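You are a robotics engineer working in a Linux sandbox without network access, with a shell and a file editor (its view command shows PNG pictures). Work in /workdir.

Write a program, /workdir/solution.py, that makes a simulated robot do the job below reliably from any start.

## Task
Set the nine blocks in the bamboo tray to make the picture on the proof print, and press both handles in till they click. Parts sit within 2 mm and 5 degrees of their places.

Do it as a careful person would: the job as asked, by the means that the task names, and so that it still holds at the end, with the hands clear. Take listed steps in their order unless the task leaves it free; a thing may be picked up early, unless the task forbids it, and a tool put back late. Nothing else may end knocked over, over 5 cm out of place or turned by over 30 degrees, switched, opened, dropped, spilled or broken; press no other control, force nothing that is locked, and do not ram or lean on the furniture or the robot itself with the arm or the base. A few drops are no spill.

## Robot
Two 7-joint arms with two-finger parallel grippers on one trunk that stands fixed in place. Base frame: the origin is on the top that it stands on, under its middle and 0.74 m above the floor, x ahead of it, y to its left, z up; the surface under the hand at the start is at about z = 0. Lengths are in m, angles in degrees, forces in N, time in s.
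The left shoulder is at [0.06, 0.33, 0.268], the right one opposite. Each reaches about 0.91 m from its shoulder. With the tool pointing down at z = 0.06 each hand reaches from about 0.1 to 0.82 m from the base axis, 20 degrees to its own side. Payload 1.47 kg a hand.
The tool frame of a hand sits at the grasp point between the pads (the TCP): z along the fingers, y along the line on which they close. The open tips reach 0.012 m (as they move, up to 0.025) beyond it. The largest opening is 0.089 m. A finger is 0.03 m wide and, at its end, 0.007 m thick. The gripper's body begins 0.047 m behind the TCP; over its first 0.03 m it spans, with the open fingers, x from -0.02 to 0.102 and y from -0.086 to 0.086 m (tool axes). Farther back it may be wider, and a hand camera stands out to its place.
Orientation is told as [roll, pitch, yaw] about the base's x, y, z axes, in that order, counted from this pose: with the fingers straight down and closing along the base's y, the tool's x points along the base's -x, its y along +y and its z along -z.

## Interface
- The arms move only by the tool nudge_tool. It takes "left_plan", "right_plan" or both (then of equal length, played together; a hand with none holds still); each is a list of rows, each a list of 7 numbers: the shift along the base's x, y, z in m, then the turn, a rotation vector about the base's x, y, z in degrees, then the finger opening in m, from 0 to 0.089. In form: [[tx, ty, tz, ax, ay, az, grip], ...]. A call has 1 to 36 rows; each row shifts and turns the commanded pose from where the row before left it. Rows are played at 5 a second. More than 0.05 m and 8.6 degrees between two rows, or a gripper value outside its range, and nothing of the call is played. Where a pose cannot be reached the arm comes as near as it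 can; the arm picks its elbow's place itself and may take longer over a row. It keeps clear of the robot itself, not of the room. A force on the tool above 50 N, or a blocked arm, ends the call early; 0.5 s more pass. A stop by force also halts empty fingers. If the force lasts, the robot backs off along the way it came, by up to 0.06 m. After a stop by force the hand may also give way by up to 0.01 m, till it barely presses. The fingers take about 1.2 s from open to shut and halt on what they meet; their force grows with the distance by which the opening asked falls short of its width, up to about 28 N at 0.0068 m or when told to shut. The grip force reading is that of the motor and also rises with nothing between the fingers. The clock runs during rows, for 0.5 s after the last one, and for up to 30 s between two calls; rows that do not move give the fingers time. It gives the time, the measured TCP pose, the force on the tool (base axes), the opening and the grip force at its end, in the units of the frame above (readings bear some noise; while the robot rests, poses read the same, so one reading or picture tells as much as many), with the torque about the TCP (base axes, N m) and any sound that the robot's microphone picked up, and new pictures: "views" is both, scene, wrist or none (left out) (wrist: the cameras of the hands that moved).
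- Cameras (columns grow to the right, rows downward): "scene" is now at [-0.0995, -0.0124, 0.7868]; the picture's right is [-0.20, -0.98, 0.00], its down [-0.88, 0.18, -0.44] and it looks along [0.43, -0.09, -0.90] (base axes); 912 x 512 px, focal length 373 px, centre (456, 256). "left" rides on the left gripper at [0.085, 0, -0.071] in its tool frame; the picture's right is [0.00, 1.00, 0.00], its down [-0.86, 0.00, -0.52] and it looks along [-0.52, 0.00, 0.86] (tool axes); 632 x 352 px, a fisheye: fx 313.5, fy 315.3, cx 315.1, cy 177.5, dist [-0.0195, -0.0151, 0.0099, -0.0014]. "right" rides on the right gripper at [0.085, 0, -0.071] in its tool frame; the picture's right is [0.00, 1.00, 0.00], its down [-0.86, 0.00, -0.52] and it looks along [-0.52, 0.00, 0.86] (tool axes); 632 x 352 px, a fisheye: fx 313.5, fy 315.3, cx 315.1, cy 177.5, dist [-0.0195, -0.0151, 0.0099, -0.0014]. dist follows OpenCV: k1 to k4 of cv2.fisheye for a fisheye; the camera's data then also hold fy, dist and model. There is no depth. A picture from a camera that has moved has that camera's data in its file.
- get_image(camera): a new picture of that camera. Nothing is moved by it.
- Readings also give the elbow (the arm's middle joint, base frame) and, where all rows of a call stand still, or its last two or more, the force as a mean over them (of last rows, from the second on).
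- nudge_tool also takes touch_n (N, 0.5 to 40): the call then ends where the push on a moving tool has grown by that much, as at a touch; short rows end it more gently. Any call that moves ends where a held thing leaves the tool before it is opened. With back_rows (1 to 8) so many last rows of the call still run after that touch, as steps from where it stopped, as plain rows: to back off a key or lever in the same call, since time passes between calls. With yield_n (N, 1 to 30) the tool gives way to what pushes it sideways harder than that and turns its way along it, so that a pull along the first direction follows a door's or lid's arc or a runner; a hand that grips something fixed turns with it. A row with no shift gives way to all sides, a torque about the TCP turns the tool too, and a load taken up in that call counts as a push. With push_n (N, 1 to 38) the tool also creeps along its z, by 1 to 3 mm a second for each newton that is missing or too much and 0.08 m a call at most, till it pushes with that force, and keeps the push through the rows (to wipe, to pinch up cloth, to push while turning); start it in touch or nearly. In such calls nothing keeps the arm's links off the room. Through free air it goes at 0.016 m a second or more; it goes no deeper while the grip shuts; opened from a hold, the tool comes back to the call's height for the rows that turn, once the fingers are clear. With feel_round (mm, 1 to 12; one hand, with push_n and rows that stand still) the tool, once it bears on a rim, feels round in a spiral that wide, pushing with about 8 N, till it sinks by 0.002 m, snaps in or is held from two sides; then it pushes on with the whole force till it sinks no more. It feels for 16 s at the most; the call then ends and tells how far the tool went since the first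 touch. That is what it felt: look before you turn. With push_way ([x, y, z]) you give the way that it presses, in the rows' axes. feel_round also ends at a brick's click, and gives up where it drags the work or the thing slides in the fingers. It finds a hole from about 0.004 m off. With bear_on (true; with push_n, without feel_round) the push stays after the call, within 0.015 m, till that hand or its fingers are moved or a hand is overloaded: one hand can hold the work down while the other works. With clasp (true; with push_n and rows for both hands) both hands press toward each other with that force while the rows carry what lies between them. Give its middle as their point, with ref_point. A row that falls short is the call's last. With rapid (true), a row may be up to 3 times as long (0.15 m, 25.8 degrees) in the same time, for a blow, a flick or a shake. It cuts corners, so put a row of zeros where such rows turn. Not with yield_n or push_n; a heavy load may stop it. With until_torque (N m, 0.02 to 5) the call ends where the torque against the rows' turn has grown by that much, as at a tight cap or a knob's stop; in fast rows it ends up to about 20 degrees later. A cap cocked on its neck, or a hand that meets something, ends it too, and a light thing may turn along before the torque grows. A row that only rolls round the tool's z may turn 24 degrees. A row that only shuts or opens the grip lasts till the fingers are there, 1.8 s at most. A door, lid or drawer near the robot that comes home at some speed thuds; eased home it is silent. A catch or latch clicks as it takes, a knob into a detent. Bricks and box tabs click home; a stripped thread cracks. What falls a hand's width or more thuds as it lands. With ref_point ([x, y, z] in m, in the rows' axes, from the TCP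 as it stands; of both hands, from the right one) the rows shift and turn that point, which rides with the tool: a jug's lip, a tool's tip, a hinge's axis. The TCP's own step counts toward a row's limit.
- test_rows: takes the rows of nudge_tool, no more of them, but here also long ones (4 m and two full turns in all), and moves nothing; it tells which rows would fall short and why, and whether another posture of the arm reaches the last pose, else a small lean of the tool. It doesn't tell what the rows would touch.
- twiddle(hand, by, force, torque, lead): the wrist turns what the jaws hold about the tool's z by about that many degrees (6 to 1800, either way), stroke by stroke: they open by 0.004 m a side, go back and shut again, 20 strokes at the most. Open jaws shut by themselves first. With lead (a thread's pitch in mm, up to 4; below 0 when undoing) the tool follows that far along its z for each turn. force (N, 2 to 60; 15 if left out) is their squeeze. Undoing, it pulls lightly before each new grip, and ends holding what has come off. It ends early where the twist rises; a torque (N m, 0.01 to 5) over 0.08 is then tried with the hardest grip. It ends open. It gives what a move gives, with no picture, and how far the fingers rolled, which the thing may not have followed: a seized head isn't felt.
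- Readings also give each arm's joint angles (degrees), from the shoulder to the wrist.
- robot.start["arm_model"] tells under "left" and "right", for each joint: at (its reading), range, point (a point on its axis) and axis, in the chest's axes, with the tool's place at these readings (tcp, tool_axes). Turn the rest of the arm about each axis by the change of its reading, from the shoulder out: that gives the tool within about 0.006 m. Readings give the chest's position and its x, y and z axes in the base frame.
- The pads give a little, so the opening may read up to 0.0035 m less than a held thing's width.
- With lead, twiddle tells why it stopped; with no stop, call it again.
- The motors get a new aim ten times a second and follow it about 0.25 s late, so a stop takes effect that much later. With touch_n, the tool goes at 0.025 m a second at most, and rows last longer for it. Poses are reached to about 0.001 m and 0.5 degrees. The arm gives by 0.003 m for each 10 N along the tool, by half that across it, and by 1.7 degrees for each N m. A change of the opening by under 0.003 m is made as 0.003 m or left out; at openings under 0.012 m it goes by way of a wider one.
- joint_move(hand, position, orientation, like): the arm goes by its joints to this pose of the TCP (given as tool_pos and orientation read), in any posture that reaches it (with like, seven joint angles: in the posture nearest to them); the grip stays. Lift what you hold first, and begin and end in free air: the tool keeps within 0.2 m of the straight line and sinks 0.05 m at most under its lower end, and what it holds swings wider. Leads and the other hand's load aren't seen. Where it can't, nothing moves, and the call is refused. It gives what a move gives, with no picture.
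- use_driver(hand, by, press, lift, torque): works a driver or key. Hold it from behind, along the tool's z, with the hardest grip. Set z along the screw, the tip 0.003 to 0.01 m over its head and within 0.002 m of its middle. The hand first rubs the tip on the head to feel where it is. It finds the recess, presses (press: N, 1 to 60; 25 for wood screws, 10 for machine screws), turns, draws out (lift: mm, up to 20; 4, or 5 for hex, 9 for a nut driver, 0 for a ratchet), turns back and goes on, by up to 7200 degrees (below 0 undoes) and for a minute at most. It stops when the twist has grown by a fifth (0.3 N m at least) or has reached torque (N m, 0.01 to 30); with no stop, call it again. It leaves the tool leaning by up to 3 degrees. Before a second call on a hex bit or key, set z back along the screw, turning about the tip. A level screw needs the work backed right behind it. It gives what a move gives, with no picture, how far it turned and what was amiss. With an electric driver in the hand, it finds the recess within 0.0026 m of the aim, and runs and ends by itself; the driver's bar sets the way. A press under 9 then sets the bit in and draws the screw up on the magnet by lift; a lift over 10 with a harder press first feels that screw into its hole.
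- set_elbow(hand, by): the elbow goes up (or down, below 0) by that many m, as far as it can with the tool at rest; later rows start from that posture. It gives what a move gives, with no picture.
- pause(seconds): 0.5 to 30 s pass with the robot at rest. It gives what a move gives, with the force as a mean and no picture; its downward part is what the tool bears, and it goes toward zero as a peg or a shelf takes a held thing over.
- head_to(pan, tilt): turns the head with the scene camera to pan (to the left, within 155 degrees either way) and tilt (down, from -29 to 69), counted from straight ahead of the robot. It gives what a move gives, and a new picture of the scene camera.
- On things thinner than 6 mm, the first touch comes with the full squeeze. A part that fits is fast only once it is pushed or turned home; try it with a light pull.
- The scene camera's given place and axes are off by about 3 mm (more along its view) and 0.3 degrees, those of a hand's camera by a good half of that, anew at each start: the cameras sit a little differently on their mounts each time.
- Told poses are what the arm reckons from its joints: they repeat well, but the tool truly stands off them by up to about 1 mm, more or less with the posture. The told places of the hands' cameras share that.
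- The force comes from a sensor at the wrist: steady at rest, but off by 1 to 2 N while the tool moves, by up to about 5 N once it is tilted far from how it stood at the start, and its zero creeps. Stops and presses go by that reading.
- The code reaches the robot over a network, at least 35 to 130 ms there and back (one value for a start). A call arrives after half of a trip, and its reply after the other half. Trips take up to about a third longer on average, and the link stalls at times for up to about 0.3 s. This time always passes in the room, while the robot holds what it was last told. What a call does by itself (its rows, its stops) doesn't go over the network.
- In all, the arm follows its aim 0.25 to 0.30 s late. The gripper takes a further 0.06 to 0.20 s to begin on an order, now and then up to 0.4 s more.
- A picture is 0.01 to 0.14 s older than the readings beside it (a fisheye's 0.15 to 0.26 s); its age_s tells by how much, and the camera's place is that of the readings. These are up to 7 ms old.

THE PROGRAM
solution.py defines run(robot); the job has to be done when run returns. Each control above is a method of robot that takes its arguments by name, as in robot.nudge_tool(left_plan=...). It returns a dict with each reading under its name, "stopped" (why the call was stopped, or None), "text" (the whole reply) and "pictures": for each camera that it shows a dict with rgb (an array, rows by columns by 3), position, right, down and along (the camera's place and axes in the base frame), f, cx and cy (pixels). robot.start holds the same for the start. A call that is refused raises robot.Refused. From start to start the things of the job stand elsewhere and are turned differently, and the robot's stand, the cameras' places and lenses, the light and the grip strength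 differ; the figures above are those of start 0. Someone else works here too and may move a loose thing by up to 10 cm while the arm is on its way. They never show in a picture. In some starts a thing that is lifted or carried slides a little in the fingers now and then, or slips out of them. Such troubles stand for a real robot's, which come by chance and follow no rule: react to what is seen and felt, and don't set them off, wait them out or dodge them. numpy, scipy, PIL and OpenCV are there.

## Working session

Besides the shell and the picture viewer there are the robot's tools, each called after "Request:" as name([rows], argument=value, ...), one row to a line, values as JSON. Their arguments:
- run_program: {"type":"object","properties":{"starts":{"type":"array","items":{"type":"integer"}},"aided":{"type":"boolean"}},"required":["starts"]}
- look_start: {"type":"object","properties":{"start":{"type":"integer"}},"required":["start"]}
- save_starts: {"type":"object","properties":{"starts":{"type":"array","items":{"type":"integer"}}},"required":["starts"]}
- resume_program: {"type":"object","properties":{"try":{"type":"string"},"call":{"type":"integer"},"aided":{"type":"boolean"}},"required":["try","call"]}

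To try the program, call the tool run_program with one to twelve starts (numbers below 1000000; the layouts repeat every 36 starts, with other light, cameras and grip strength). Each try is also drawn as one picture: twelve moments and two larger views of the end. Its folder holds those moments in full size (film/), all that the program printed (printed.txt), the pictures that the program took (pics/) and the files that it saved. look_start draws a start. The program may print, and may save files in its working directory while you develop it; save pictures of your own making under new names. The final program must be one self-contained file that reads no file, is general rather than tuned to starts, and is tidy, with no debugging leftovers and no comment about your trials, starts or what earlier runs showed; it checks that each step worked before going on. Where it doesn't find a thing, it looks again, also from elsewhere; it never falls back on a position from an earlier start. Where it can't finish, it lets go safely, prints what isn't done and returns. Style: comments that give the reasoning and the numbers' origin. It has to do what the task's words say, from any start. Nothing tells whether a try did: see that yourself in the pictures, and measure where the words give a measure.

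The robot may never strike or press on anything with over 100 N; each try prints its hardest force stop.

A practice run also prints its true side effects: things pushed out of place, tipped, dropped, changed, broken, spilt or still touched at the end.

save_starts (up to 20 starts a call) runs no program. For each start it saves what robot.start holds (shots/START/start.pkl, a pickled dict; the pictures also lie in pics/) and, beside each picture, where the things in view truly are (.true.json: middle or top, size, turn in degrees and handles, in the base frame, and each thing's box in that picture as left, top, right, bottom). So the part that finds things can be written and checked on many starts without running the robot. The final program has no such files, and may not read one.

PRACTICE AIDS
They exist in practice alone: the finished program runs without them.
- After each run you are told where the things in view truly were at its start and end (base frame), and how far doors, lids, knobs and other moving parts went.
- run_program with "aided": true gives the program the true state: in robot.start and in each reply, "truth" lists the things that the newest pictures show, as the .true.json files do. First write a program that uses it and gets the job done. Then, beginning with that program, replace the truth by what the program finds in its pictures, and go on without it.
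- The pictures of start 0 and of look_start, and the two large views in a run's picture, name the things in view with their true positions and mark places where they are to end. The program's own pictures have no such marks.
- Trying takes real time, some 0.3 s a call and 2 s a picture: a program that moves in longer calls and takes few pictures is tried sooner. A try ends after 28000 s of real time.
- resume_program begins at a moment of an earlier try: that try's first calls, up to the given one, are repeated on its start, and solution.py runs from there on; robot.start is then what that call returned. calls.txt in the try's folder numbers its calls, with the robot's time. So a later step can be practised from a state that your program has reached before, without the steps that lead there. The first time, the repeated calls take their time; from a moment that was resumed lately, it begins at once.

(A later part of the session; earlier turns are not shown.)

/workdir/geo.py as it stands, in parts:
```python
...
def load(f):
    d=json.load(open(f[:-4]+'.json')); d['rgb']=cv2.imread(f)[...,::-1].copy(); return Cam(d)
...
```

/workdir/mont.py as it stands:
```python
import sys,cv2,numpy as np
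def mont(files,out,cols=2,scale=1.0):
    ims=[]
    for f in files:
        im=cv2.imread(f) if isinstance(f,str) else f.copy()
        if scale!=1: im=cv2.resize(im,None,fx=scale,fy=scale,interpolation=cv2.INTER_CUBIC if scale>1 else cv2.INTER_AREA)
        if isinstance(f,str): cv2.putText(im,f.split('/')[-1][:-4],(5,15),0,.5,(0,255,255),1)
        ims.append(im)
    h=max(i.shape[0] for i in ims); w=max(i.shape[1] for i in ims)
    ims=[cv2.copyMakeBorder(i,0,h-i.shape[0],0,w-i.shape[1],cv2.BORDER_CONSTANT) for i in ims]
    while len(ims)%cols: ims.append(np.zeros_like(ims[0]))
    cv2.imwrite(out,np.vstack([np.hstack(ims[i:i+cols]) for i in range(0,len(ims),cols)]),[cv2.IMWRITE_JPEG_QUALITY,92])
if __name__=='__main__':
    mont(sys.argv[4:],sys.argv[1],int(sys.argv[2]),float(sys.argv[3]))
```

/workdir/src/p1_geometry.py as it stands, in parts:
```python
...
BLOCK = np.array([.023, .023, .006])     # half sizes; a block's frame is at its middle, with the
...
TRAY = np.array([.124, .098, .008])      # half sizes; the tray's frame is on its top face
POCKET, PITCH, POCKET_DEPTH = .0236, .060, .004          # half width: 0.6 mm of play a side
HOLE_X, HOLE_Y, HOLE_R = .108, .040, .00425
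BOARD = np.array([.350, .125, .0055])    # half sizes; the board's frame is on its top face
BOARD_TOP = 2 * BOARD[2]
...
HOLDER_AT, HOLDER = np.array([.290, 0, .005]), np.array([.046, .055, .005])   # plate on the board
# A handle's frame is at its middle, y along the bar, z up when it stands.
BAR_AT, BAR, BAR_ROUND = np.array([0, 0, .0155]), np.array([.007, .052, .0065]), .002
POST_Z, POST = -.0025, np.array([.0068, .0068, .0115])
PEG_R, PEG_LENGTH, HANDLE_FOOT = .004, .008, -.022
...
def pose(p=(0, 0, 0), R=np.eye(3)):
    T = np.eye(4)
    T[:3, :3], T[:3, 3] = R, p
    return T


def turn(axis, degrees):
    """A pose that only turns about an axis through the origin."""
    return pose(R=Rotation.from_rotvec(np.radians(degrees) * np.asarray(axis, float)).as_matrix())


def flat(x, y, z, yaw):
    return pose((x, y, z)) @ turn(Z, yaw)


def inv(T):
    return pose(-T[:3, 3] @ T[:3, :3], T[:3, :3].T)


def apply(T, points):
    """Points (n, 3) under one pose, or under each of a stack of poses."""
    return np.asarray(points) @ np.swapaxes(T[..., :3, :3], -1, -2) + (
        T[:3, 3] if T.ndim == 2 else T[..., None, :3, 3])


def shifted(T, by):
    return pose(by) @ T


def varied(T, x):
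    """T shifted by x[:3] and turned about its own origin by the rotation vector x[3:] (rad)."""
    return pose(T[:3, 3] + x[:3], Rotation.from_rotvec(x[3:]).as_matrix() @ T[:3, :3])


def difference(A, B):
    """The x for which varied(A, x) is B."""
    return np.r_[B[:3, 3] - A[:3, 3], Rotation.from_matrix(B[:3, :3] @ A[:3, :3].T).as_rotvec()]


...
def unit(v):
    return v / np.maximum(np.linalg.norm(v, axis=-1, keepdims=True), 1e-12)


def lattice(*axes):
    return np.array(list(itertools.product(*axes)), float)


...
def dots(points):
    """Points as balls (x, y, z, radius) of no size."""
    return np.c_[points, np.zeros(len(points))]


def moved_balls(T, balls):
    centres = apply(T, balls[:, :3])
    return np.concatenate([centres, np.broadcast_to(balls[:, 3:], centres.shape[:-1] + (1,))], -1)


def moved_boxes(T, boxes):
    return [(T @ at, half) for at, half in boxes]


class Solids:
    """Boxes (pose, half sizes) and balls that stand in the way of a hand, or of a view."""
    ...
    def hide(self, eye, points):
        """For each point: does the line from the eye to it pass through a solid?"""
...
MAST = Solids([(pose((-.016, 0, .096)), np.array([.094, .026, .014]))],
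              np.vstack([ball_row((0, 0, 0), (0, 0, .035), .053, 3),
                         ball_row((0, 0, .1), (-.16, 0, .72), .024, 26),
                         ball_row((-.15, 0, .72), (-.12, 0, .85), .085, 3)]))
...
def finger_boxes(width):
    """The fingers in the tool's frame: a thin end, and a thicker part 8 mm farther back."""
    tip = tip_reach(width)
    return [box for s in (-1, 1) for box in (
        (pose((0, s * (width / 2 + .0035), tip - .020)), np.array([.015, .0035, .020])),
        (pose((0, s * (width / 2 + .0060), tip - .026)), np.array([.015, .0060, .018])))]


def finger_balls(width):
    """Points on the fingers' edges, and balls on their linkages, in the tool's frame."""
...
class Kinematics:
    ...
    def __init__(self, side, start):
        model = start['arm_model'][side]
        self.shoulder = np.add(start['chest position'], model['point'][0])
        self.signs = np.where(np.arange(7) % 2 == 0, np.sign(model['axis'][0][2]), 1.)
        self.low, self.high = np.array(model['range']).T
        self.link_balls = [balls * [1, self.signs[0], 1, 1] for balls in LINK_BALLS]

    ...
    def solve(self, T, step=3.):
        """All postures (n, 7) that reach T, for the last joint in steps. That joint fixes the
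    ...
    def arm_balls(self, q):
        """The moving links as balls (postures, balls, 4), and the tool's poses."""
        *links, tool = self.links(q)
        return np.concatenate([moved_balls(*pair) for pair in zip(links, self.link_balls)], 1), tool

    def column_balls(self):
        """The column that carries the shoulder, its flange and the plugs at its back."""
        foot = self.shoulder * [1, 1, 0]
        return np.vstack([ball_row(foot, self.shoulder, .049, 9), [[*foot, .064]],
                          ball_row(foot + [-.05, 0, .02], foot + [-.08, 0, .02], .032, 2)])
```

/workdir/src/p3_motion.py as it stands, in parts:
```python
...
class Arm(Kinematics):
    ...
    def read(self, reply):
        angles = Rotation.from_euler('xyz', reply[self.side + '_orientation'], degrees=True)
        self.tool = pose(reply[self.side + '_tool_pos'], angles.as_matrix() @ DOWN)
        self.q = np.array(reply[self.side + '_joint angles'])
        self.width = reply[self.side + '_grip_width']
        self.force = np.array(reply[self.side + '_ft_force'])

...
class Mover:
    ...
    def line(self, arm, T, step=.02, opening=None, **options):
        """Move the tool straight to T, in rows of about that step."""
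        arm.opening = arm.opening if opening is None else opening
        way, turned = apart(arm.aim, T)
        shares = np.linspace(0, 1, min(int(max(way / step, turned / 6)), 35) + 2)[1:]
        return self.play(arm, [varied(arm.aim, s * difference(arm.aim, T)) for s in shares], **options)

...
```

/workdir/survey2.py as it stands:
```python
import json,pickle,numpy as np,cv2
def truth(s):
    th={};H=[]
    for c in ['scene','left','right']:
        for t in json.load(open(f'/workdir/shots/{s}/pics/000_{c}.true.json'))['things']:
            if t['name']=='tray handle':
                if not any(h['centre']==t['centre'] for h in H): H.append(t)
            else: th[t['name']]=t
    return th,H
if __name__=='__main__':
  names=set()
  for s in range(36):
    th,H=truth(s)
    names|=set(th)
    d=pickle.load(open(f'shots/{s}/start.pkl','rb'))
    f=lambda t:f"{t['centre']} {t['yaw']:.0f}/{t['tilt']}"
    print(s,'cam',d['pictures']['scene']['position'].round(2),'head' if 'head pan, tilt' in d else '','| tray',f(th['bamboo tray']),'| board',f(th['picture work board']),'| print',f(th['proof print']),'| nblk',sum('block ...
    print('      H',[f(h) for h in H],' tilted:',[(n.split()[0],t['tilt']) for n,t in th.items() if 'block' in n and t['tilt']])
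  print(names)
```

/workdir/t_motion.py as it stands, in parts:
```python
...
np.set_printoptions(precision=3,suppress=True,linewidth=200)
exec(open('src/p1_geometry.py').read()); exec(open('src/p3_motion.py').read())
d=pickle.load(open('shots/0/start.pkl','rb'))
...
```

View /workdir/tmp/a.jpg

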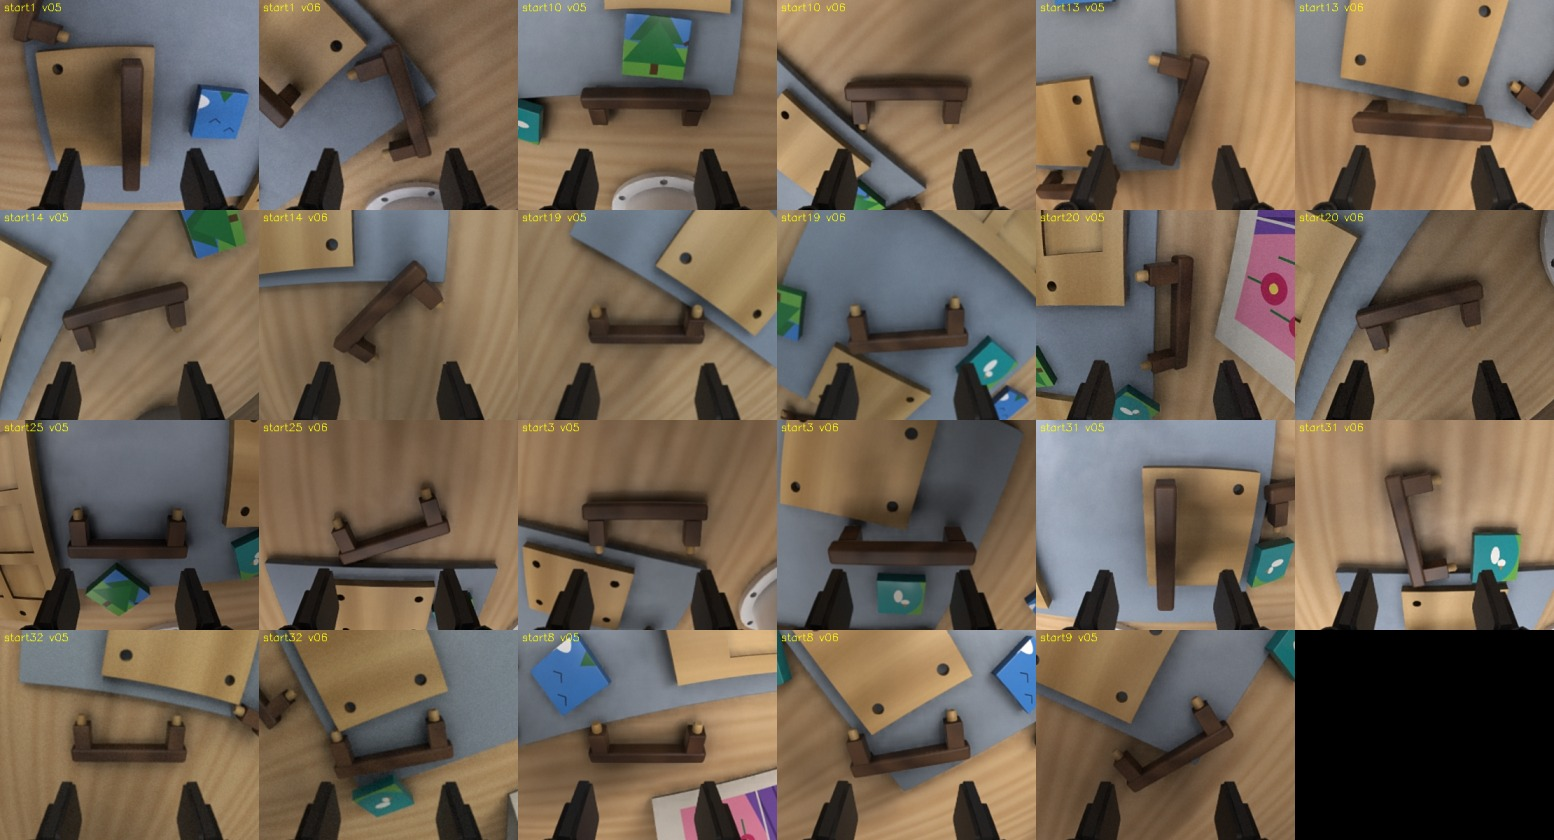

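```bash
cd /workdir && python3 - <<'E'
s=open('src/p1_geometry.py').read()
a=s.index('BOARD = np'); b=s.index('# A handle\'s frame')
s=s[:a]+'''BOARD = np.array([.350, .125, .0055])    # half sizes; the board's frame is on top of the holder,
HOLDER = np.array([.0445, .054, .005])   # a plate with four holes near the board's +x end
HOLDER_AT, HOLDER_HOLE_X = .290, .028
BOARD_TOP = 2 * BOARD[2]
HOLDER_TOP, TRAY_TOP = BOARD_TOP + 2 * HOLDER[2], BOARD_TOP + 2 * TRAY[2]
# The print is a square card that leans back; its frame is at the middle of its picture.
TILE, CARD, CARD_ABOVE, PRINT_HEIGHT, PRINT_SLOPE = .082, .150, .011, .124, 60
'''+s[b:]
open('src/p1_geometry.py','w').write(s)
E
cat > src/p2_vision.py <<'E'
# ------------------------------------------------------------------------------------------
# Pictures
# ------------------------------------------------------------------------------------------
CELL = .002                  # m a pixel in the top views that are searched
WOOD = np.array([.21, -.30])             # the table's log(red / green) and log(blue / green)
BRIGHTER = np.ones(3) / np.sqrt(3)


def chroma(rgb):
    """log(red / green) and log(blue / green): shade drops out. The 8 calms the noise of dark pixels."""
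    return np.log((rgb[..., ::2] + 8) / (rgb[..., 1:2] + 8))


def ramp(value, low, high):
    return np.clip((value - low) / (high - low), 0, 1).astype(np.float32)


def vividness(rgb):
    """0 for the colours of board, walls, table and tray, which lie on one line of chroma from
    bluish grey to bamboo; 1 for paint that is well off that line."""
    return ramp(np.linalg.norm(off_line(chroma(rgb), (-.08, .12), (.28, -.52)), axis=-1), .09, .22)


def off_line(points, a, b):
    way = np.subtract(b, a)
    return points - a - np.clip((points - a) @ way / (way @ way), 0, 1)[..., None] * way


def blurred(image, sigma):
    return cv2.GaussianBlur(image, (0, 0), sigma)


class View:
    """A picture from a hand's fisheye camera, with the parts of the robot that block its sight."""

    def __init__(self, picture, gains, mount_error, blocked):
        self.rgb = blurred(picture['rgb'] * np.float32(gains), .6)
        axes = np.transpose([picture[name] for name in ('right', 'down', 'along')])
        self.pose = pose(picture['position'], axes) @ pose(mount_error)
        self.eye, self.blocked = self.pose[:3, 3], blocked
        self.focal = np.float32([picture['f'], picture['fy']])
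        self.centre = np.float32([picture['cx'], picture['cy']])
        self.bend = np.float32([*picture['dist'][::-1], 1])

    def project(self, points):
        c = np.float32((points - self.eye) @ self.pose[:3, :3])
        radius = np.hypot(c[..., 0], c[..., 1]) + np.float32(1e-9)
        angle = np.arctan2(radius, c[..., 2])
        stretch = angle * np.polyval(self.bend, np.minimum(angle, 1.5) ** 2) / radius
        return self.centre + self.focal * stretch[..., None] * c[..., :2]

    def frames(self, points):
        """Which points lie in the picture, whose corners outside the image circle are black."""
        uv, size = self.project(points), np.array(self.rgb.shape[1::-1])
        return ((uv > 3) & (uv < size - 4)).all(-1) & (
            np.linalg.norm(uv - self.centre, axis=-1) < size[0] / 2 - 6)

    def sees(self, points, others=Solids()):
        return self.frames(points) & ~(self.blocked + others).hide(self.eye, points)

    def sample(self, points, image=None):
        """The image's values at points (rows, columns, 3)."""
        return cv2.remap(self.rgb if image is None else image, self.project(points), None, cv2.INTER_LINEAR)

    def pixel(self, points):
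        """The size of a pixel, in m, at the distance of the points."""
        return np.linalg.norm(points - self.eye, axis=-1) / self.focal[0]

    def at_height(self, point, z):
        """The point at height z that is seen in line with the given one."""
        return self.eye + (point - self.eye) * (z - self.eye[2]) / (point[2] - self.eye[2])


class TopView:
    """A view redrawn on a level plane: rows run along y, columns along x."""

    def __init__(self, view, z, others):
        reach = np.clip(2.2 * view.eye[2], .35, .5)         # beyond that the view is too slanted
        steps = np.arange(-reach, reach, CELL)
        self.points = np.dstack([*np.meshgrid(view.eye[0] + steps, view.eye[1] + steps),
                                 np.full((len(steps),) * 2, z)])
        coarse = self.points[2::4, 2::4]
        seen = view.sees(coarse.reshape(-1, 3), others).reshape(coarse.shape[:2])
        seen &= np.linalg.norm(coarse[..., :2] - view.eye[:2], axis=-1) < reach
        seen = cv2.resize(np.uint8(seen), (len(steps),) * 2, interpolation=cv2.INTER_NEAREST)
        x, y, w, h = cv2.boundingRect(seen) if seen.any() else (0, 0, 8, 8)
        self.points, self.seen = self.points[y:y + h, x:x + w], seen[y:y + h, x:x + w]
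        self.rgb = view.sample(self.points, blurred(view.rgb, .4 * CELL * view.focal[0] / view.eye[2]))

    def relative_light(self):
        """Brightness as a share of what is usual within some 6 cm."""
        light = self.rgb.mean(-1)
        light = np.where(self.seen, light, np.median(light[self.seen > 0]) if self.seen.any() else 1)
        return light / (cv2.medianBlur(np.uint8(np.clip(light, 1, 255)), 61))

    def edge_field(self):
        """Edges as vectors of twice their angle, so that their sign doesn't matter. Their
        length levels off for steps over a tenth, which wood grain doesn't reach."""
        gy, gx = np.gradient(np.log(self.rgb + 8), axis=(0, 1))
        field = np.dstack([(gx ** 2 - gy ** 2).sum(-1), (2 * gx * gy).sum(-1)])
        return blurred(field / ((gx ** 2 + gy ** 2).sum(-1, keepdims=True) + .06 ** 2), 1.2)

    def peaks(self, feature, stencil, yaws, count, spacing):
        """The level poses at which a stencil matches a feature image best, with their scores.
        stencil(yaw) gives a square image."""
        feature = np.float32(np.atleast_3d(feature) * cv2.erode(self.seen, np.ones((3, 3)))[..., None])
        rim = [len(stencil(0)) // 2] * 4
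        feature = cv2.copyMakeBorder(feature, *rim, cv2.BORDER_CONSTANT)
        scores = np.array([cv2.matchTemplate(feature, np.float32(stencil(yaw)), cv2.TM_CCORR) for yaw in yaws])
        best, which = scores.max(0), scores.argmax(0)
        found = []
        for _ in range(count):
            _, score, _, (column, row) = cv2.minMaxLoc(best)
            found.append((score, flat(*self.points[row, column], yaws[which[row, column]])))
            cv2.circle(best, (column, row), int(spacing / CELL), 0, -1)
        return found


def stencil_points(reach, yaw):
    """The cells of a square stencil, in the frame of a thing that is turned by yaw."""
    steps = np.arange(-int(reach / CELL), int(reach / CELL) + 1) * CELL
    return apply(turn(Z, -yaw), np.dstack([*np.meshgrid(steps, steps), np.zeros((len(steps),) * 2)]))


def contrast_stencil(inside, around):
    return inside / inside.sum() - around / around.sum()


# ------------------------------------------------------------------------------------------
# Things, and how their edges are fitted to pictures
# ------------------------------------------------------------------------------------------
def marks(points, facing, across, step=(0, 0, 0), beyond=(0, 0, 0)):
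    """Points on edges, as (n, 5, 3): the point; the normal of its face; the way across the edge
    within that face; the colour step that way (zero if not known); and the normal of the face
    beyond, where the edge is a box's."""
    return np.stack(np.broadcast_arrays(points, facing, across, step, beyond), 1).astype(float)


def along_edge(middle, way, half, spacing):
    """Points along an edge, short of its ends, where other edges would disturb them."""
    half -= min(.003, half / 3)
    return middle + np.linspace(-half, half, int(2 * half / spacing) + 2)[:, None] * way


def box_marks(middle, half, spacing, step=(0, 0, 0)):
    found = []
    for facing, across in itertools.product(np.vstack([np.eye(3), -np.eye(3)]), repeat=2):
        way = np.cross(facing, across)
        if way.any():
            points = along_edge(middle + (facing + across) * half, way, np.abs(way) @ half, spacing)
            found.append(marks(points, facing, across, step, across))
    return np.vstack(found)


def hole_marks(x):
    outward = np.array([apply(turn(Z, angle), X) for angle in range(0, 360, 30)])
    return np.vstack([marks(middle + HOLE_R * outward, Z, outward, BRIGHTER)
                      for middle in lattice((-x, x), (-HOLE_Y, HOLE_Y), [0])])


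class Thing:
    """boxes and marks are in the thing's own frame; pose is None until it is found."""
    rounding = 0.

    def __init__(self, name, boxes, edge_marks):
        self.name, self.boxes, self.marks = name, boxes, edge_marks
        self.pose = self.seen_in = self.in_hand = None
        self.blur = np.inf           # the size of a pixel in the view that the pose is from
        self.outline = dots(np.vstack([apply(at, lattice(*[(-1, 0, 1)] * 3) * half) for at, half in boxes]))

    def solids(self, grown=0., T=None):
        return Solids(moved_boxes(self.pose if T is None else T,
                                  [(at, half + grown) for at, half in self.boxes]))

    def showing(self, T, eye):
        """The marks that face the eye. Where a box shows the face beyond as a mere sliver,
        its two edges can't be told apart, and only the outer one is kept."""
        to_eye = unit(apply(inv(T), eye) - self.marks[:, 0])
        facing, beyond = (self.marks[:, 1] * to_eye).sum(1), (self.marks[:, 4] * to_eye).sum(1)
        outline = beyond < 0
        return np.where(outline, facing > 0, np.where(beyond > 0, np.minimum(facing, beyond) > .25, facing > .15))

    def sightlines(self, T, view, chosen):
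        """The marks' points and the directions across them as the view sees them."""
        points, facing, across = apply(T, chosen[:, 0]), *(chosen[:, k] @ T[:3, :3].T for k in (1, 2))
        way = np.cross(facing, across)
        side = unit(np.cross(points - view.eye, way))
        side *= np.sign((side * across).sum(1, keepdims=True))
        return points + self.rounding * side, side, way

    def visible(self, T, view, others):
        chosen = self.marks[self.showing(T, view.eye)]
        points, side, _ = self.sightlines(T, view, chosen)
        beside = 2 * side * view.pixel(points)[:, None]
        return chosen[view.sees(points + beside, others) & view.sees(points - beside, others)], len(chosen)

    def edge_offsets(self, T, view, chosen, reach):
        """How many pixels off each mark the picture's edge lies, and how strong it is (its
        step per pixel as a share of the brightness). Near edges are favoured."""
        points, side, way = self.sightlines(T, view, chosen)
        pixel = view.pixel(points)[:, None, None]
        steps = np.arange(-reach - 2, reach + 3)
        across = points[:, None] + pixel * steps[:, None] * side[:, None]
        colours = sum(view.sample(across + k * pixel * way[:, None]) for k in (-1.5, 0, 1.5))
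        change = (colours[:, 2:] - colours[:, :-2]) / 2 / (colours.mean((1, 2), keepdims=True) + 60)
        step = chosen[:, None, 3]
        strength = np.where(step.any(-1), (change * step).sum(-1), np.linalg.norm(change, axis=-1))
        before, here, after = strength[:, :-2], strength[:, 1:-1], strength[:, 2:]
        crest = (here >= before) & (here > after) & (here > 0)
        best = np.argmax(crest * np.sqrt(np.abs(here)) * np.exp(-(steps[2:-2] / reach) ** 2), 1)
        before, here, after, crest = (a[np.arange(len(best)), best] for a in (before, here, after, crest))
        offset = best - reach + (after - before) / (2 * np.maximum(2 * here - before - after, 1e-9))
        return np.where(crest, offset, 0), crest * here, points, side / pixel[:, 0]

    def fit(self, T, views, others, spread, reach=.005, axes=np.eye(3)):
        """Move T until the marks lie on the pictures' edges. spread is how far T may be off,
        along (m) and about (degrees) the axes. Returns the pose, the share of the visible marks
        that found their edge, and the share of the marks that are visible."""
        start = T
        prior = np.kron(np.eye(2), axes).T / np.r_[spread[:3], np.radians(spread[3:])][:, None]
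        for k, share in enumerate((1, 1, .7, .5, .35, .25, 0, 0, 0)):
            if k % 3 == 0:
                chosen = [self.visible(T, view, others) for view in views]
                count = sum(len(found) for found, _ in chosen)
                if count < 12:
                    return start, 0., 0.
            rows, offsets, weights, scales = [], [], [], []
            for view, (found, _) in zip(views, chosen):
                if len(found):
                    pixels = int(np.clip(share * reach / np.median(view.pixel(apply(T, found[:, 0]))), 2, 16))
                    offset, strength, points, side = self.edge_offsets(T, view, found, pixels)
                    rows.append(np.c_[side, np.cross(points - T[:3, 3], side)])
                    offsets.append(offset)
                    weights.append(ramp(strength, .02, .08))
                    scales.append(np.full(len(found), .3 * pixels))
            J, offset, weight, scale = (np.concatenate(a) for a in (rows, offsets, weights, scales))
            x = np.zeros(6)
            for _ in range(3):
                w = weight / (1 + ((offset - J @ x) / scale) ** 2) ** 2 / (1 + scale ** 2)
                x = np.linalg.solve((J.T * w) @ J + prior.T @ prior,
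                                    (J.T * w) @ offset + prior.T @ prior @ difference(T, start))
            T = varied(T, x)
        found = ramp(weight, 0, .5) * np.exp(-((offset - J @ x) / 1.2) ** 2)
        return T, found.mean(), count / sum(facing for _, facing in chosen)


class Plate(Thing):
    """The tray or the board: it lies about level, and is known by its outline and holes."""

    def __init__(self, name, boxes, edge_marks, height):
        super().__init__(name, boxes, edge_marks)
        self.height = height

    def stencil(self, yaw):
        points, facing, across = (self.marks[:, k] @ turn(Z, yaw)[:3, :3].T for k in range(3))
        rim = int(.16 / CELL)
        cells = np.round(points[:, :2] / CELL).astype(int) + rim
        upper = ((facing[:, 2] > .5) | (across[:, 2] > .5)) & ((cells >= 0) & (cells <= 2 * rim)).all(1)
        normal = (facing + across)[upper]
        stencil = np.zeros((2 * rim + 1, 2 * rim + 1, 2))
        stencil[cells[upper, 1], cells[upper, 0]] = np.c_[normal[:, 0] ** 2 - normal[:, 1] ** 2,
                                                          2 * normal[:, 0] * normal[:, 1]]
        return stencil

    def guesses(self, view, top):
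        found = top.peaks(top.edge_field(), self.stencil, range(0, 180 if self.name == 'tray' else 360, 4), 4, .03)
        return [pose(view.at_height(T[:3, 3], self.height), T[:3, :3]) for _, T in found]

    def check(self, T, view, others, reach):
        T, support, shown = self.fit(T, [view], others, (.02, .02, .002, .7, .7, 5), reach)
        return T, support * ramp(shown, .1, .25), shown


def make_tray():
    walls = [marks(along_edge(middle - POCKET * inward + (up - 1) * POCKET_DEPTH / 2 * Z,
                              np.cross(inward, Z), POCKET, .007), inward, up * Z, BRIGHTER)
             for middle in lattice(*[(-PITCH, 0, PITCH)] * 2, [0])
             for inward in (X, Y, -X, -Y) for up in (-1, 1)]
    middle = -TRAY[2] * Z
    return Plate('tray', [(pose(middle), TRAY)],
                 np.vstack([*walls, hole_marks(HOLE_X), box_marks(middle, TRAY, .007)]), TRAY_TOP)


def make_board():
    parts = [(-HOLDER[2] * Z, HOLDER), (np.array([-HOLDER_AT, 0, BOARD[2] - HOLDER_TOP]), BOARD)]
    return Plate('board', [(pose(middle), half) for middle, half in parts],
                 np.vstack([hole_marks(HOLDER_HOLE_X), *(box_marks(*part, .007) for part in parts)]), HOLDER_TOP)


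class Print(Thing):
    """The proof print: nine tiles, with white lines between them and a white margin."""

    def __init__(self):
        lines = [marks(along_edge(at * across, np.cross(across, Z), 1.5 * TILE, .008), Z, across, BRIGHTER)
                 for across in (X, Y, -X, -Y) for at in (-TILE / 2 - .001, TILE / 2 - .001, 1.5 * TILE)]
        # The box takes in the stand, which reaches 0.17 m behind the card's face.
        super().__init__('print', [(pose((0, CARD_ABOVE, -.085)), np.array([CARD, CARD, .085]))], np.vstack(lines))

    def guesses(self, view, top):
        """It stands ahead of the robot and faces it: try those places for paint within a margin."""
        paint = blurred(vividness(view.rgb), 2) - .5
        inner = lattice(*[np.linspace(-1.35, 1.35, 6) * TILE] * 2, [0])
        margin = np.vstack([along_edge(1.62 * TILE * across, np.cross(across, Z), 1.5 * TILE, .04)
                            for across in (X, Y, -X, -Y)])
        places = lattice(np.arange(.3, .85, .01), np.arange(-.6, .6, .01), [PRINT_HEIGHT])
        found = []
        for yaw in range(-130, -49, 8):
            R = turn(Z, yaw) @ turn(X, PRINT_SLOPE)
            score = sum(sign * view.sample(places[:, None] + apply(R, points), paint).mean(1)
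                        for sign, points in ((1, inner), (-1, margin)))
            found.append((score.max(), shifted(R, places[score.argmax()])))
        return [T for _, T in sorted(found, key=lambda entry: -entry[0])[:3]]

    def check(self, T, view, others, reach):
        T, support, shown = self.fit(T, [view], others, (.02, .02, .002, .5, .5, 8), 2 * reach)
        return T, support * ramp(shown, .15, .3), shown


def face_points(count, half):
    """A grid on a square, in rows from its top; the outer 5 % are left out, as the print's
    lines cover them."""
    steps = ((np.arange(count) + .5) / count * 2 - 1) * .95 * half
    return np.dstack([*np.meshgrid(steps, -steps), np.zeros((count, count))])


def signature(faces):
    """Unit vectors that say what faces (..., n, n, 3) look like. Half is their layout of hue,
    which glare leaves alone; half is their pattern, less a slope of light across them."""
    n = faces.shape[-2]
    slopes = unit(np.c_[np.ones(n * n), face_points(n, 1).reshape(-1, 3)[:, :2]].T).astype(np.float32)
    colours = np.swapaxes(faces.reshape(*faces.shape[:-3], n * n, 3), -1, -2)
    hue = colours - colours.mean(-2, keepdims=True)
    pattern = colours - colours.mean(-1, keepdims=True)
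    pattern = pattern - (pattern.mean(-2, keepdims=True) @ slopes.T) @ slopes
    return np.concatenate([unit(part.reshape(*faces.shape[:-3], -1)) for part in (hue, pattern)], -1) * .5 ** .5


def rest_on_level(thing, T, view):
    """One picture gives distance less well than direction: so slide the thing along the line
    of sight until its lowest corner is at a known surface, if one is near."""
    lowest = apply(T, thing.outline[:, :3])[:, 2].min()
    levels = np.array([0, BOARD_TOP, HOLDER_TOP, TRAY_TOP - POCKET_DEPTH, TRAY_TOP]) - lowest
    rise = levels[np.argmin(np.abs(levels))]
    return T if abs(rise) > 6 * view.pixel(T[:3, 3]) else pose(
        view.at_height(T[:3, 3], T[2, 3] + rise), T[:3, :3])


class Block(Thing):
    """One block, known by its tile of the print."""
    COARSE, FINE = 10, 24

    def __init__(self, row, column, tile):
        tile = np.float32(tile)
        gy, gx = np.gradient(blurred(tile, 1.), axis=(0, 1))
        angle = np.arctan2(2 * (gx * gy).sum(-1), (gx ** 2 - gy ** 2).sum(-1)) / 2
        step = gx * np.cos(angle)[..., None] + gy * np.sin(angle)[..., None]
        strength = np.linalg.norm(step, axis=-1)
        x, y = np.meshgrid(*[np.arange(len(tile))] * 2)
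        behind, ahead = (cv2.remap(strength, *np.float32([x + s * np.cos(angle), y + s * np.sin(angle)]),
                                   cv2.INTER_LINEAR) for s in (-1, 1))
        crest = (strength > np.maximum(behind, ahead)) & (strength > .06 * tile.mean())
        crest[:3] = crest[-3:] = crest[:, :3] = crest[:, -3:] = False
        drawing = marks(face_points(len(tile), BLOCK[0])[crest] + BLOCK[2] * Z, Z,
                        np.dstack([np.cos(angle), -np.sin(angle), 0 * angle])[crest], unit(step[crest]))
        super().__init__(f'block in row {row + 1}, column {column + 1}', [(pose(), BLOCK)],
                         np.vstack([box_marks(0 * Z, BLOCK, .003), drawing[::len(drawing) // 60 + 1]]))
        self.seat = pose(((column - 1) * PITCH, (1 - row) * PITCH, BLOCK[2] - POCKET_DEPTH))
        # A block that is turned left by quarter turns shows its tile turned that way.
        self.looks = {n: signature(np.array([np.rot90(cv2.resize(
            blurred(tile, .35 * len(tile) / n), (n, n), interpolation=cv2.INTER_LINEAR), k) for k in range(4)]))
            for n in (self.COARSE, self.FINE)}

    @staticmethod
    def faces(view, poses, n):
        """What the view shows where the faces of blocks at these poses would be."""
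        points = apply(poses, face_points(n, BLOCK[0]).reshape(-1, 3) + BLOCK[2] * Z)
        image = blurred(view.rgb, .3 * 2 * BLOCK[0] / n / view.pixel(poses[0, :3, 3]))
        return signature(view.sample(points, image).reshape(-1, n, n, 3))

    def check(self, T, view, others, reach):
        T, support, shown = self.fit(T, [view], others, (.01, .01, .006, 10, 10, 10), reach)
        likeness = self.looks[self.FINE] @ self.faces(view, T[None], self.FINE)[0]
        quality = min(support + .2, ramp(likeness[0], .5, .95)) * (likeness.argmax() == 0)
        return T, quality * ramp(shown, .4, .7), shown


def block_guesses(view, top, blocks):
    """Poses at which each of the blocks may be: patches that are painted or white, matched
    with the tiles at all turns, level and tipped."""
    paint = np.maximum(vividness(top.rgb), ramp(top.relative_light(), 1.2, 1.4))
    radius = np.linalg.norm(stencil_points(.044, 0), axis=-1)
    stencil = contrast_stencil(radius < .023, .5 * (radius > .034) * (radius < .044))
    tips = [pose()] + [turn(axis, 16) for axis in (X, Y, -X, -Y)]
    trials = np.array([pose(shift) @ tip @ turn(Z, yaw) @ pose(-BLOCK[2] * Z) for tip in tips
                       for shift in lattice(*[np.linspace(-.009, .009, 7)] * 2, [0]) for yaw in range(0, 90, 10)])
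    guesses = {block: [] for block in blocks}
    for score, at in top.peaks(paint, lambda yaw: stencil, [0], 14, .035):
        if score > .15:
            faces = Block.faces(view, at @ trials, Block.COARSE)
            for block in blocks:
                likeness = (faces @ block.looks[Block.COARSE].T).reshape(len(tips), -1)
                for tip, best in enumerate(likeness.argmax(1)):
                    T = at @ trials[tip * len(trials) // len(tips) + best // 4] @ turn(Z, 90 * (best % 4))
                    guesses[block].append((likeness[tip, best], T))
    return {block: [T for likeness, T in sorted(found, key=lambda entry: -entry[0])[:5] if likeness > .65]
            for block, found in guesses.items()}


class Handle(Thing):
    """A dark brown bar on two posts; its light pegs hardly stand out from wood."""
    rounding = .0015

    def __init__(self, number):
        parts = [(BAR_AT, BAR)] + [(np.array([0, y, POST_Z]), POST) for y in (-HOLE_Y, HOLE_Y)]
        pegs = [(pose((0, y, HANDLE_FOOT + PEG_LENGTH / 2)), np.array([PEG_R, PEG_R, PEG_LENGTH / 2]))
                for y in (-HOLE_Y, HOLE_Y)]
        super().__init__(f'handle {number}', [(pose(middle), half) for middle, half in parts] + pegs,
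                         np.vstack([box_marks(middle, half - self.rounding, .003, BRIGHTER) for middle, half in parts]))

    def showing(self, T, eye):
        """Only its outline shows: edges with the face beyond turned away, and no part behind."""
        eye = apply(inv(T), eye)
        ray = unit(self.marks[:, 0] - eye)
        side = self.marks[:, 1] * np.abs((self.marks[:, 2] * ray).sum(1, keepdims=True))
        side = unit(side + self.marks[:, 2] * np.abs((self.marks[:, 1] * ray).sum(1, keepdims=True)))
        past = self.marks[:, 0] + (self.rounding + .0015) * side
        return (((self.marks[:, 1] * ray).sum(1) < 0) & ((self.marks[:, 4] * ray).sum(1) > 0)
                & ~Solids(self.boxes).hide(eye, eye + 2 * (past - eye)))

    def guesses(self, view, top):
        """Dark bars, each taken as a handle's at all the ways in which it can lie or stand."""
        def stencil(yaw):
            x, y, _ = np.abs(stencil_points(.066, yaw)).transpose(2, 0, 1)
            return contrast_stencil((x < .007) & (y < .052),
                                    ((np.abs(x - .019) < .005) & (y < .028)) | ((x < .01) & (np.abs(y - .063) < .004)))
        dark = ramp(top.relative_light(), .8, .55) * self.brownness(top.rgb)
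        found = []
        for score, at in top.peaks(dark, stencil, range(0, 180, 6), 3, .025):
            for roll in (90, -90, 65, -65, 115, -115, 0, 180) * (score > .3):
                T = pose(R=at[:3, :3]) @ turn(Y, roll) @ pose(-BAR_AT)
                height = BOARD[2] - apply(T, self.outline[:, :3])[:, 2].min()
                found.append(shifted(T, view.at_height(at[:3, 3], height)))
        return found

    @staticmethod
    def brownness(rgb):
        return ramp(np.linalg.norm(off_line(chroma(rgb), (.2, -.1), (.42, -.28)), axis=-1), .25, .12)

    def check(self, T, view, others, reach):
        T, support, shown = self.fit(T, [view], others, (.01, .01, .008, 15, 15, 15), reach)
        core = np.vstack([np.linspace(*apply(at, np.outer((-.8, .8), half * (half == half.max()))), 8)
                          for at, half in self.boxes[:3]])
        return T, support * ramp(shown, .3, .6) * ramp(self.brownness(view.sample(apply(T, core)[None])).mean(), .3, .7), shown
E
cat > vt.py <<'E'
import pickle,time,glob,numpy as np,cv2,sys
np.set_printoptions(precision=3,suppress=True,linewidth=200)
for p in('p1_geometry','p2_vision','p3_motion'): exec(compile(open(f'/workdir/src/{p}.py').read(),p,'exec'))
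from survey2 import truth
from mont import mont
Arm.spread_postures=lambda s:None
def arms(s):
    d=pickle.load(open(f'shots/{s%36}/start.pkl','rb')); return d,{k:Arm(k,d) for k in('left','right')}
def mkview(pic,last,A,side,gains=(1,1,1),err=(0,0,0)):
    for a in A.values(): a.read(last)
    o=A['left' if side=='right' else 'right']; a=A[side]
    own=Solids(moved_boxes(a.tool,[(T,h+.002) for T,h in finger_boxes(a.width)]),moved_balls(a.tool,finger_balls(a.width)[finger_balls(a.width)[:,3]>0]))
    return View(pic,gains,err,own+o.solids()+MAST+Solids(balls=np.vstack([x.column_balls() for x in A.values()]+[a.arm_balls(a.q)[0][0][:13]])))
def draw(view,items,scale=2,others=Solids()):
    im=cv2.resize(np.uint8(np.clip(view.rgb[...,::-1],0,255)),None,fx=scale,fy=scale,interpolation=cv2.INTER_CUBIC)
    for th,T in items:
        ch,_=th.visible(T,view,others); P,_,_=th.sightlines(T,view,ch)
        for u in (view.project(P)+.5)*scale-.5: cv2.circle(im,(int(u[0]*16),int(u[1]*16)),12,(0,255,0),-1,cv2.LINE_AA,4)
    return im
def best(th,guesses,view,others=Solids(),reach=.005):
    r=[th.check(T,view,others,reach) for T in guesses]
    return max(r,key=lambda x:x[1]) if r else (None,0,0)
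def true_print(th):
    p=th['proof print']; return flat(*p['centre'][:2],0,p['yaw'])@pose((.003,-.0965+.0695,.124))@turn(X,60)
def dd(A,B): return np.round(difference(A,B)*[1e3,1e3,1e3,57.3,57.3,57.3],1)
E
cat > t_print.py <<'E'
from vt import *
for s in range(0,36,2):
    d,A=arms(s); th,_=truth(s)
    for side in('right','left'):
        v=mkview(d['pictures'][side],d,A,side); P=Print(); t=time.time()
        T,q,sh=best(P,P.guesses(v,None),v)
        print(s,side,'q %.2f shown %.2f t %.1f'%(q,sh,time.time()-t),dd(true_print(th),T))
E
python3 t_print.py
```

```text
0 right q 0.85 shown 0.91 t 0.5 [ 0.5  0.2  0.3 -0.   0.1 -0.4]
0 left q 0.70 shown 0.81 t 0.5 [ 0.7  1.3  2.2 -0.   0.1 -0.3]
2 right q 0.75 shown 0.83 t 0.5 [-0.8  4.4 -0.8 -0.1 -0.2 -0.2]
2 left q 0.74 shown 0.60 t 0.5 [1.1 1.7 0.1 0.1 0.2 0.3]
4 right q 0.75 shown 0.90 t 0.6 [-3.   2.4  1.6 -0.  -0.1  0.2]
4 left q 0.62 shown 0.83 t 0.5 [0.7 0.9 0.7 0.2 0.1 0. ]
6 right q 0.76 shown 0.76 t 0.5 [-1.2  1.1 -0.1  0.1  0.   0.2]
6 left q 0.70 shown 0.62 t 0.5 [-0.5  1.4  0.1  0.2  0.1  0.3]
8 right q 0.71 shown 0.79 t 0.6 [ 2.3  1.6  0.9  0.2 -0.  -0.1]
8 left q 0.80 shown 0.61 t 0.5 [-0.1  4.  -1.3  0.1 -0.  -0.1]
10 right q 0.76 shown 0.69 t 0.5 [1.1 0.3 0.1 0.1 0.1 0.8]
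10 left q 0.73 shown 0.72 t 0.5 [ 3.4  0.3 -1.8  0.1  0.1  0.7]
12 right q 0.82 shown 0.76 t 0.5 [ 1.1  2.1 -0.  -0.1  0.   0.4]
12 left q 0.64 shown 0.91 t 0.5 [ 4.3  0.4  3.  -0.   0.3  0.4]
14 right q 0.77 shown 0.93 t 0.5 [ 0.7  2.4  3.7 -0.3  0.1 -0.3]Traceback (most recent call last):
  File "/workdir/t_print.py", line 6, in <module>
    T,q,sh=best(P,P.guesses(v,None),v)
           ~~~~^^^^^^^^^^^^^^^^^^^^^^^
  File "/workdir/vt.py", line 21, in best
    r=[th.check(T,view,others,reach) for T in guesses]
       ~~~~~~~~^^^^^^^^^^^^^^^^^^^^^
  File "p2_vision", line 315, in check
  File "p2_vision", line 223, in fit
  File "p2_vision", line 195, in visible
  File "p2_vision", line 59, in sees
  File "p1_geometry", line 140, in hide
  File "p1_geometry", line 126, in local
ValueError: cannot reshape array of size 0 into shape (0,3,newaxis)
```

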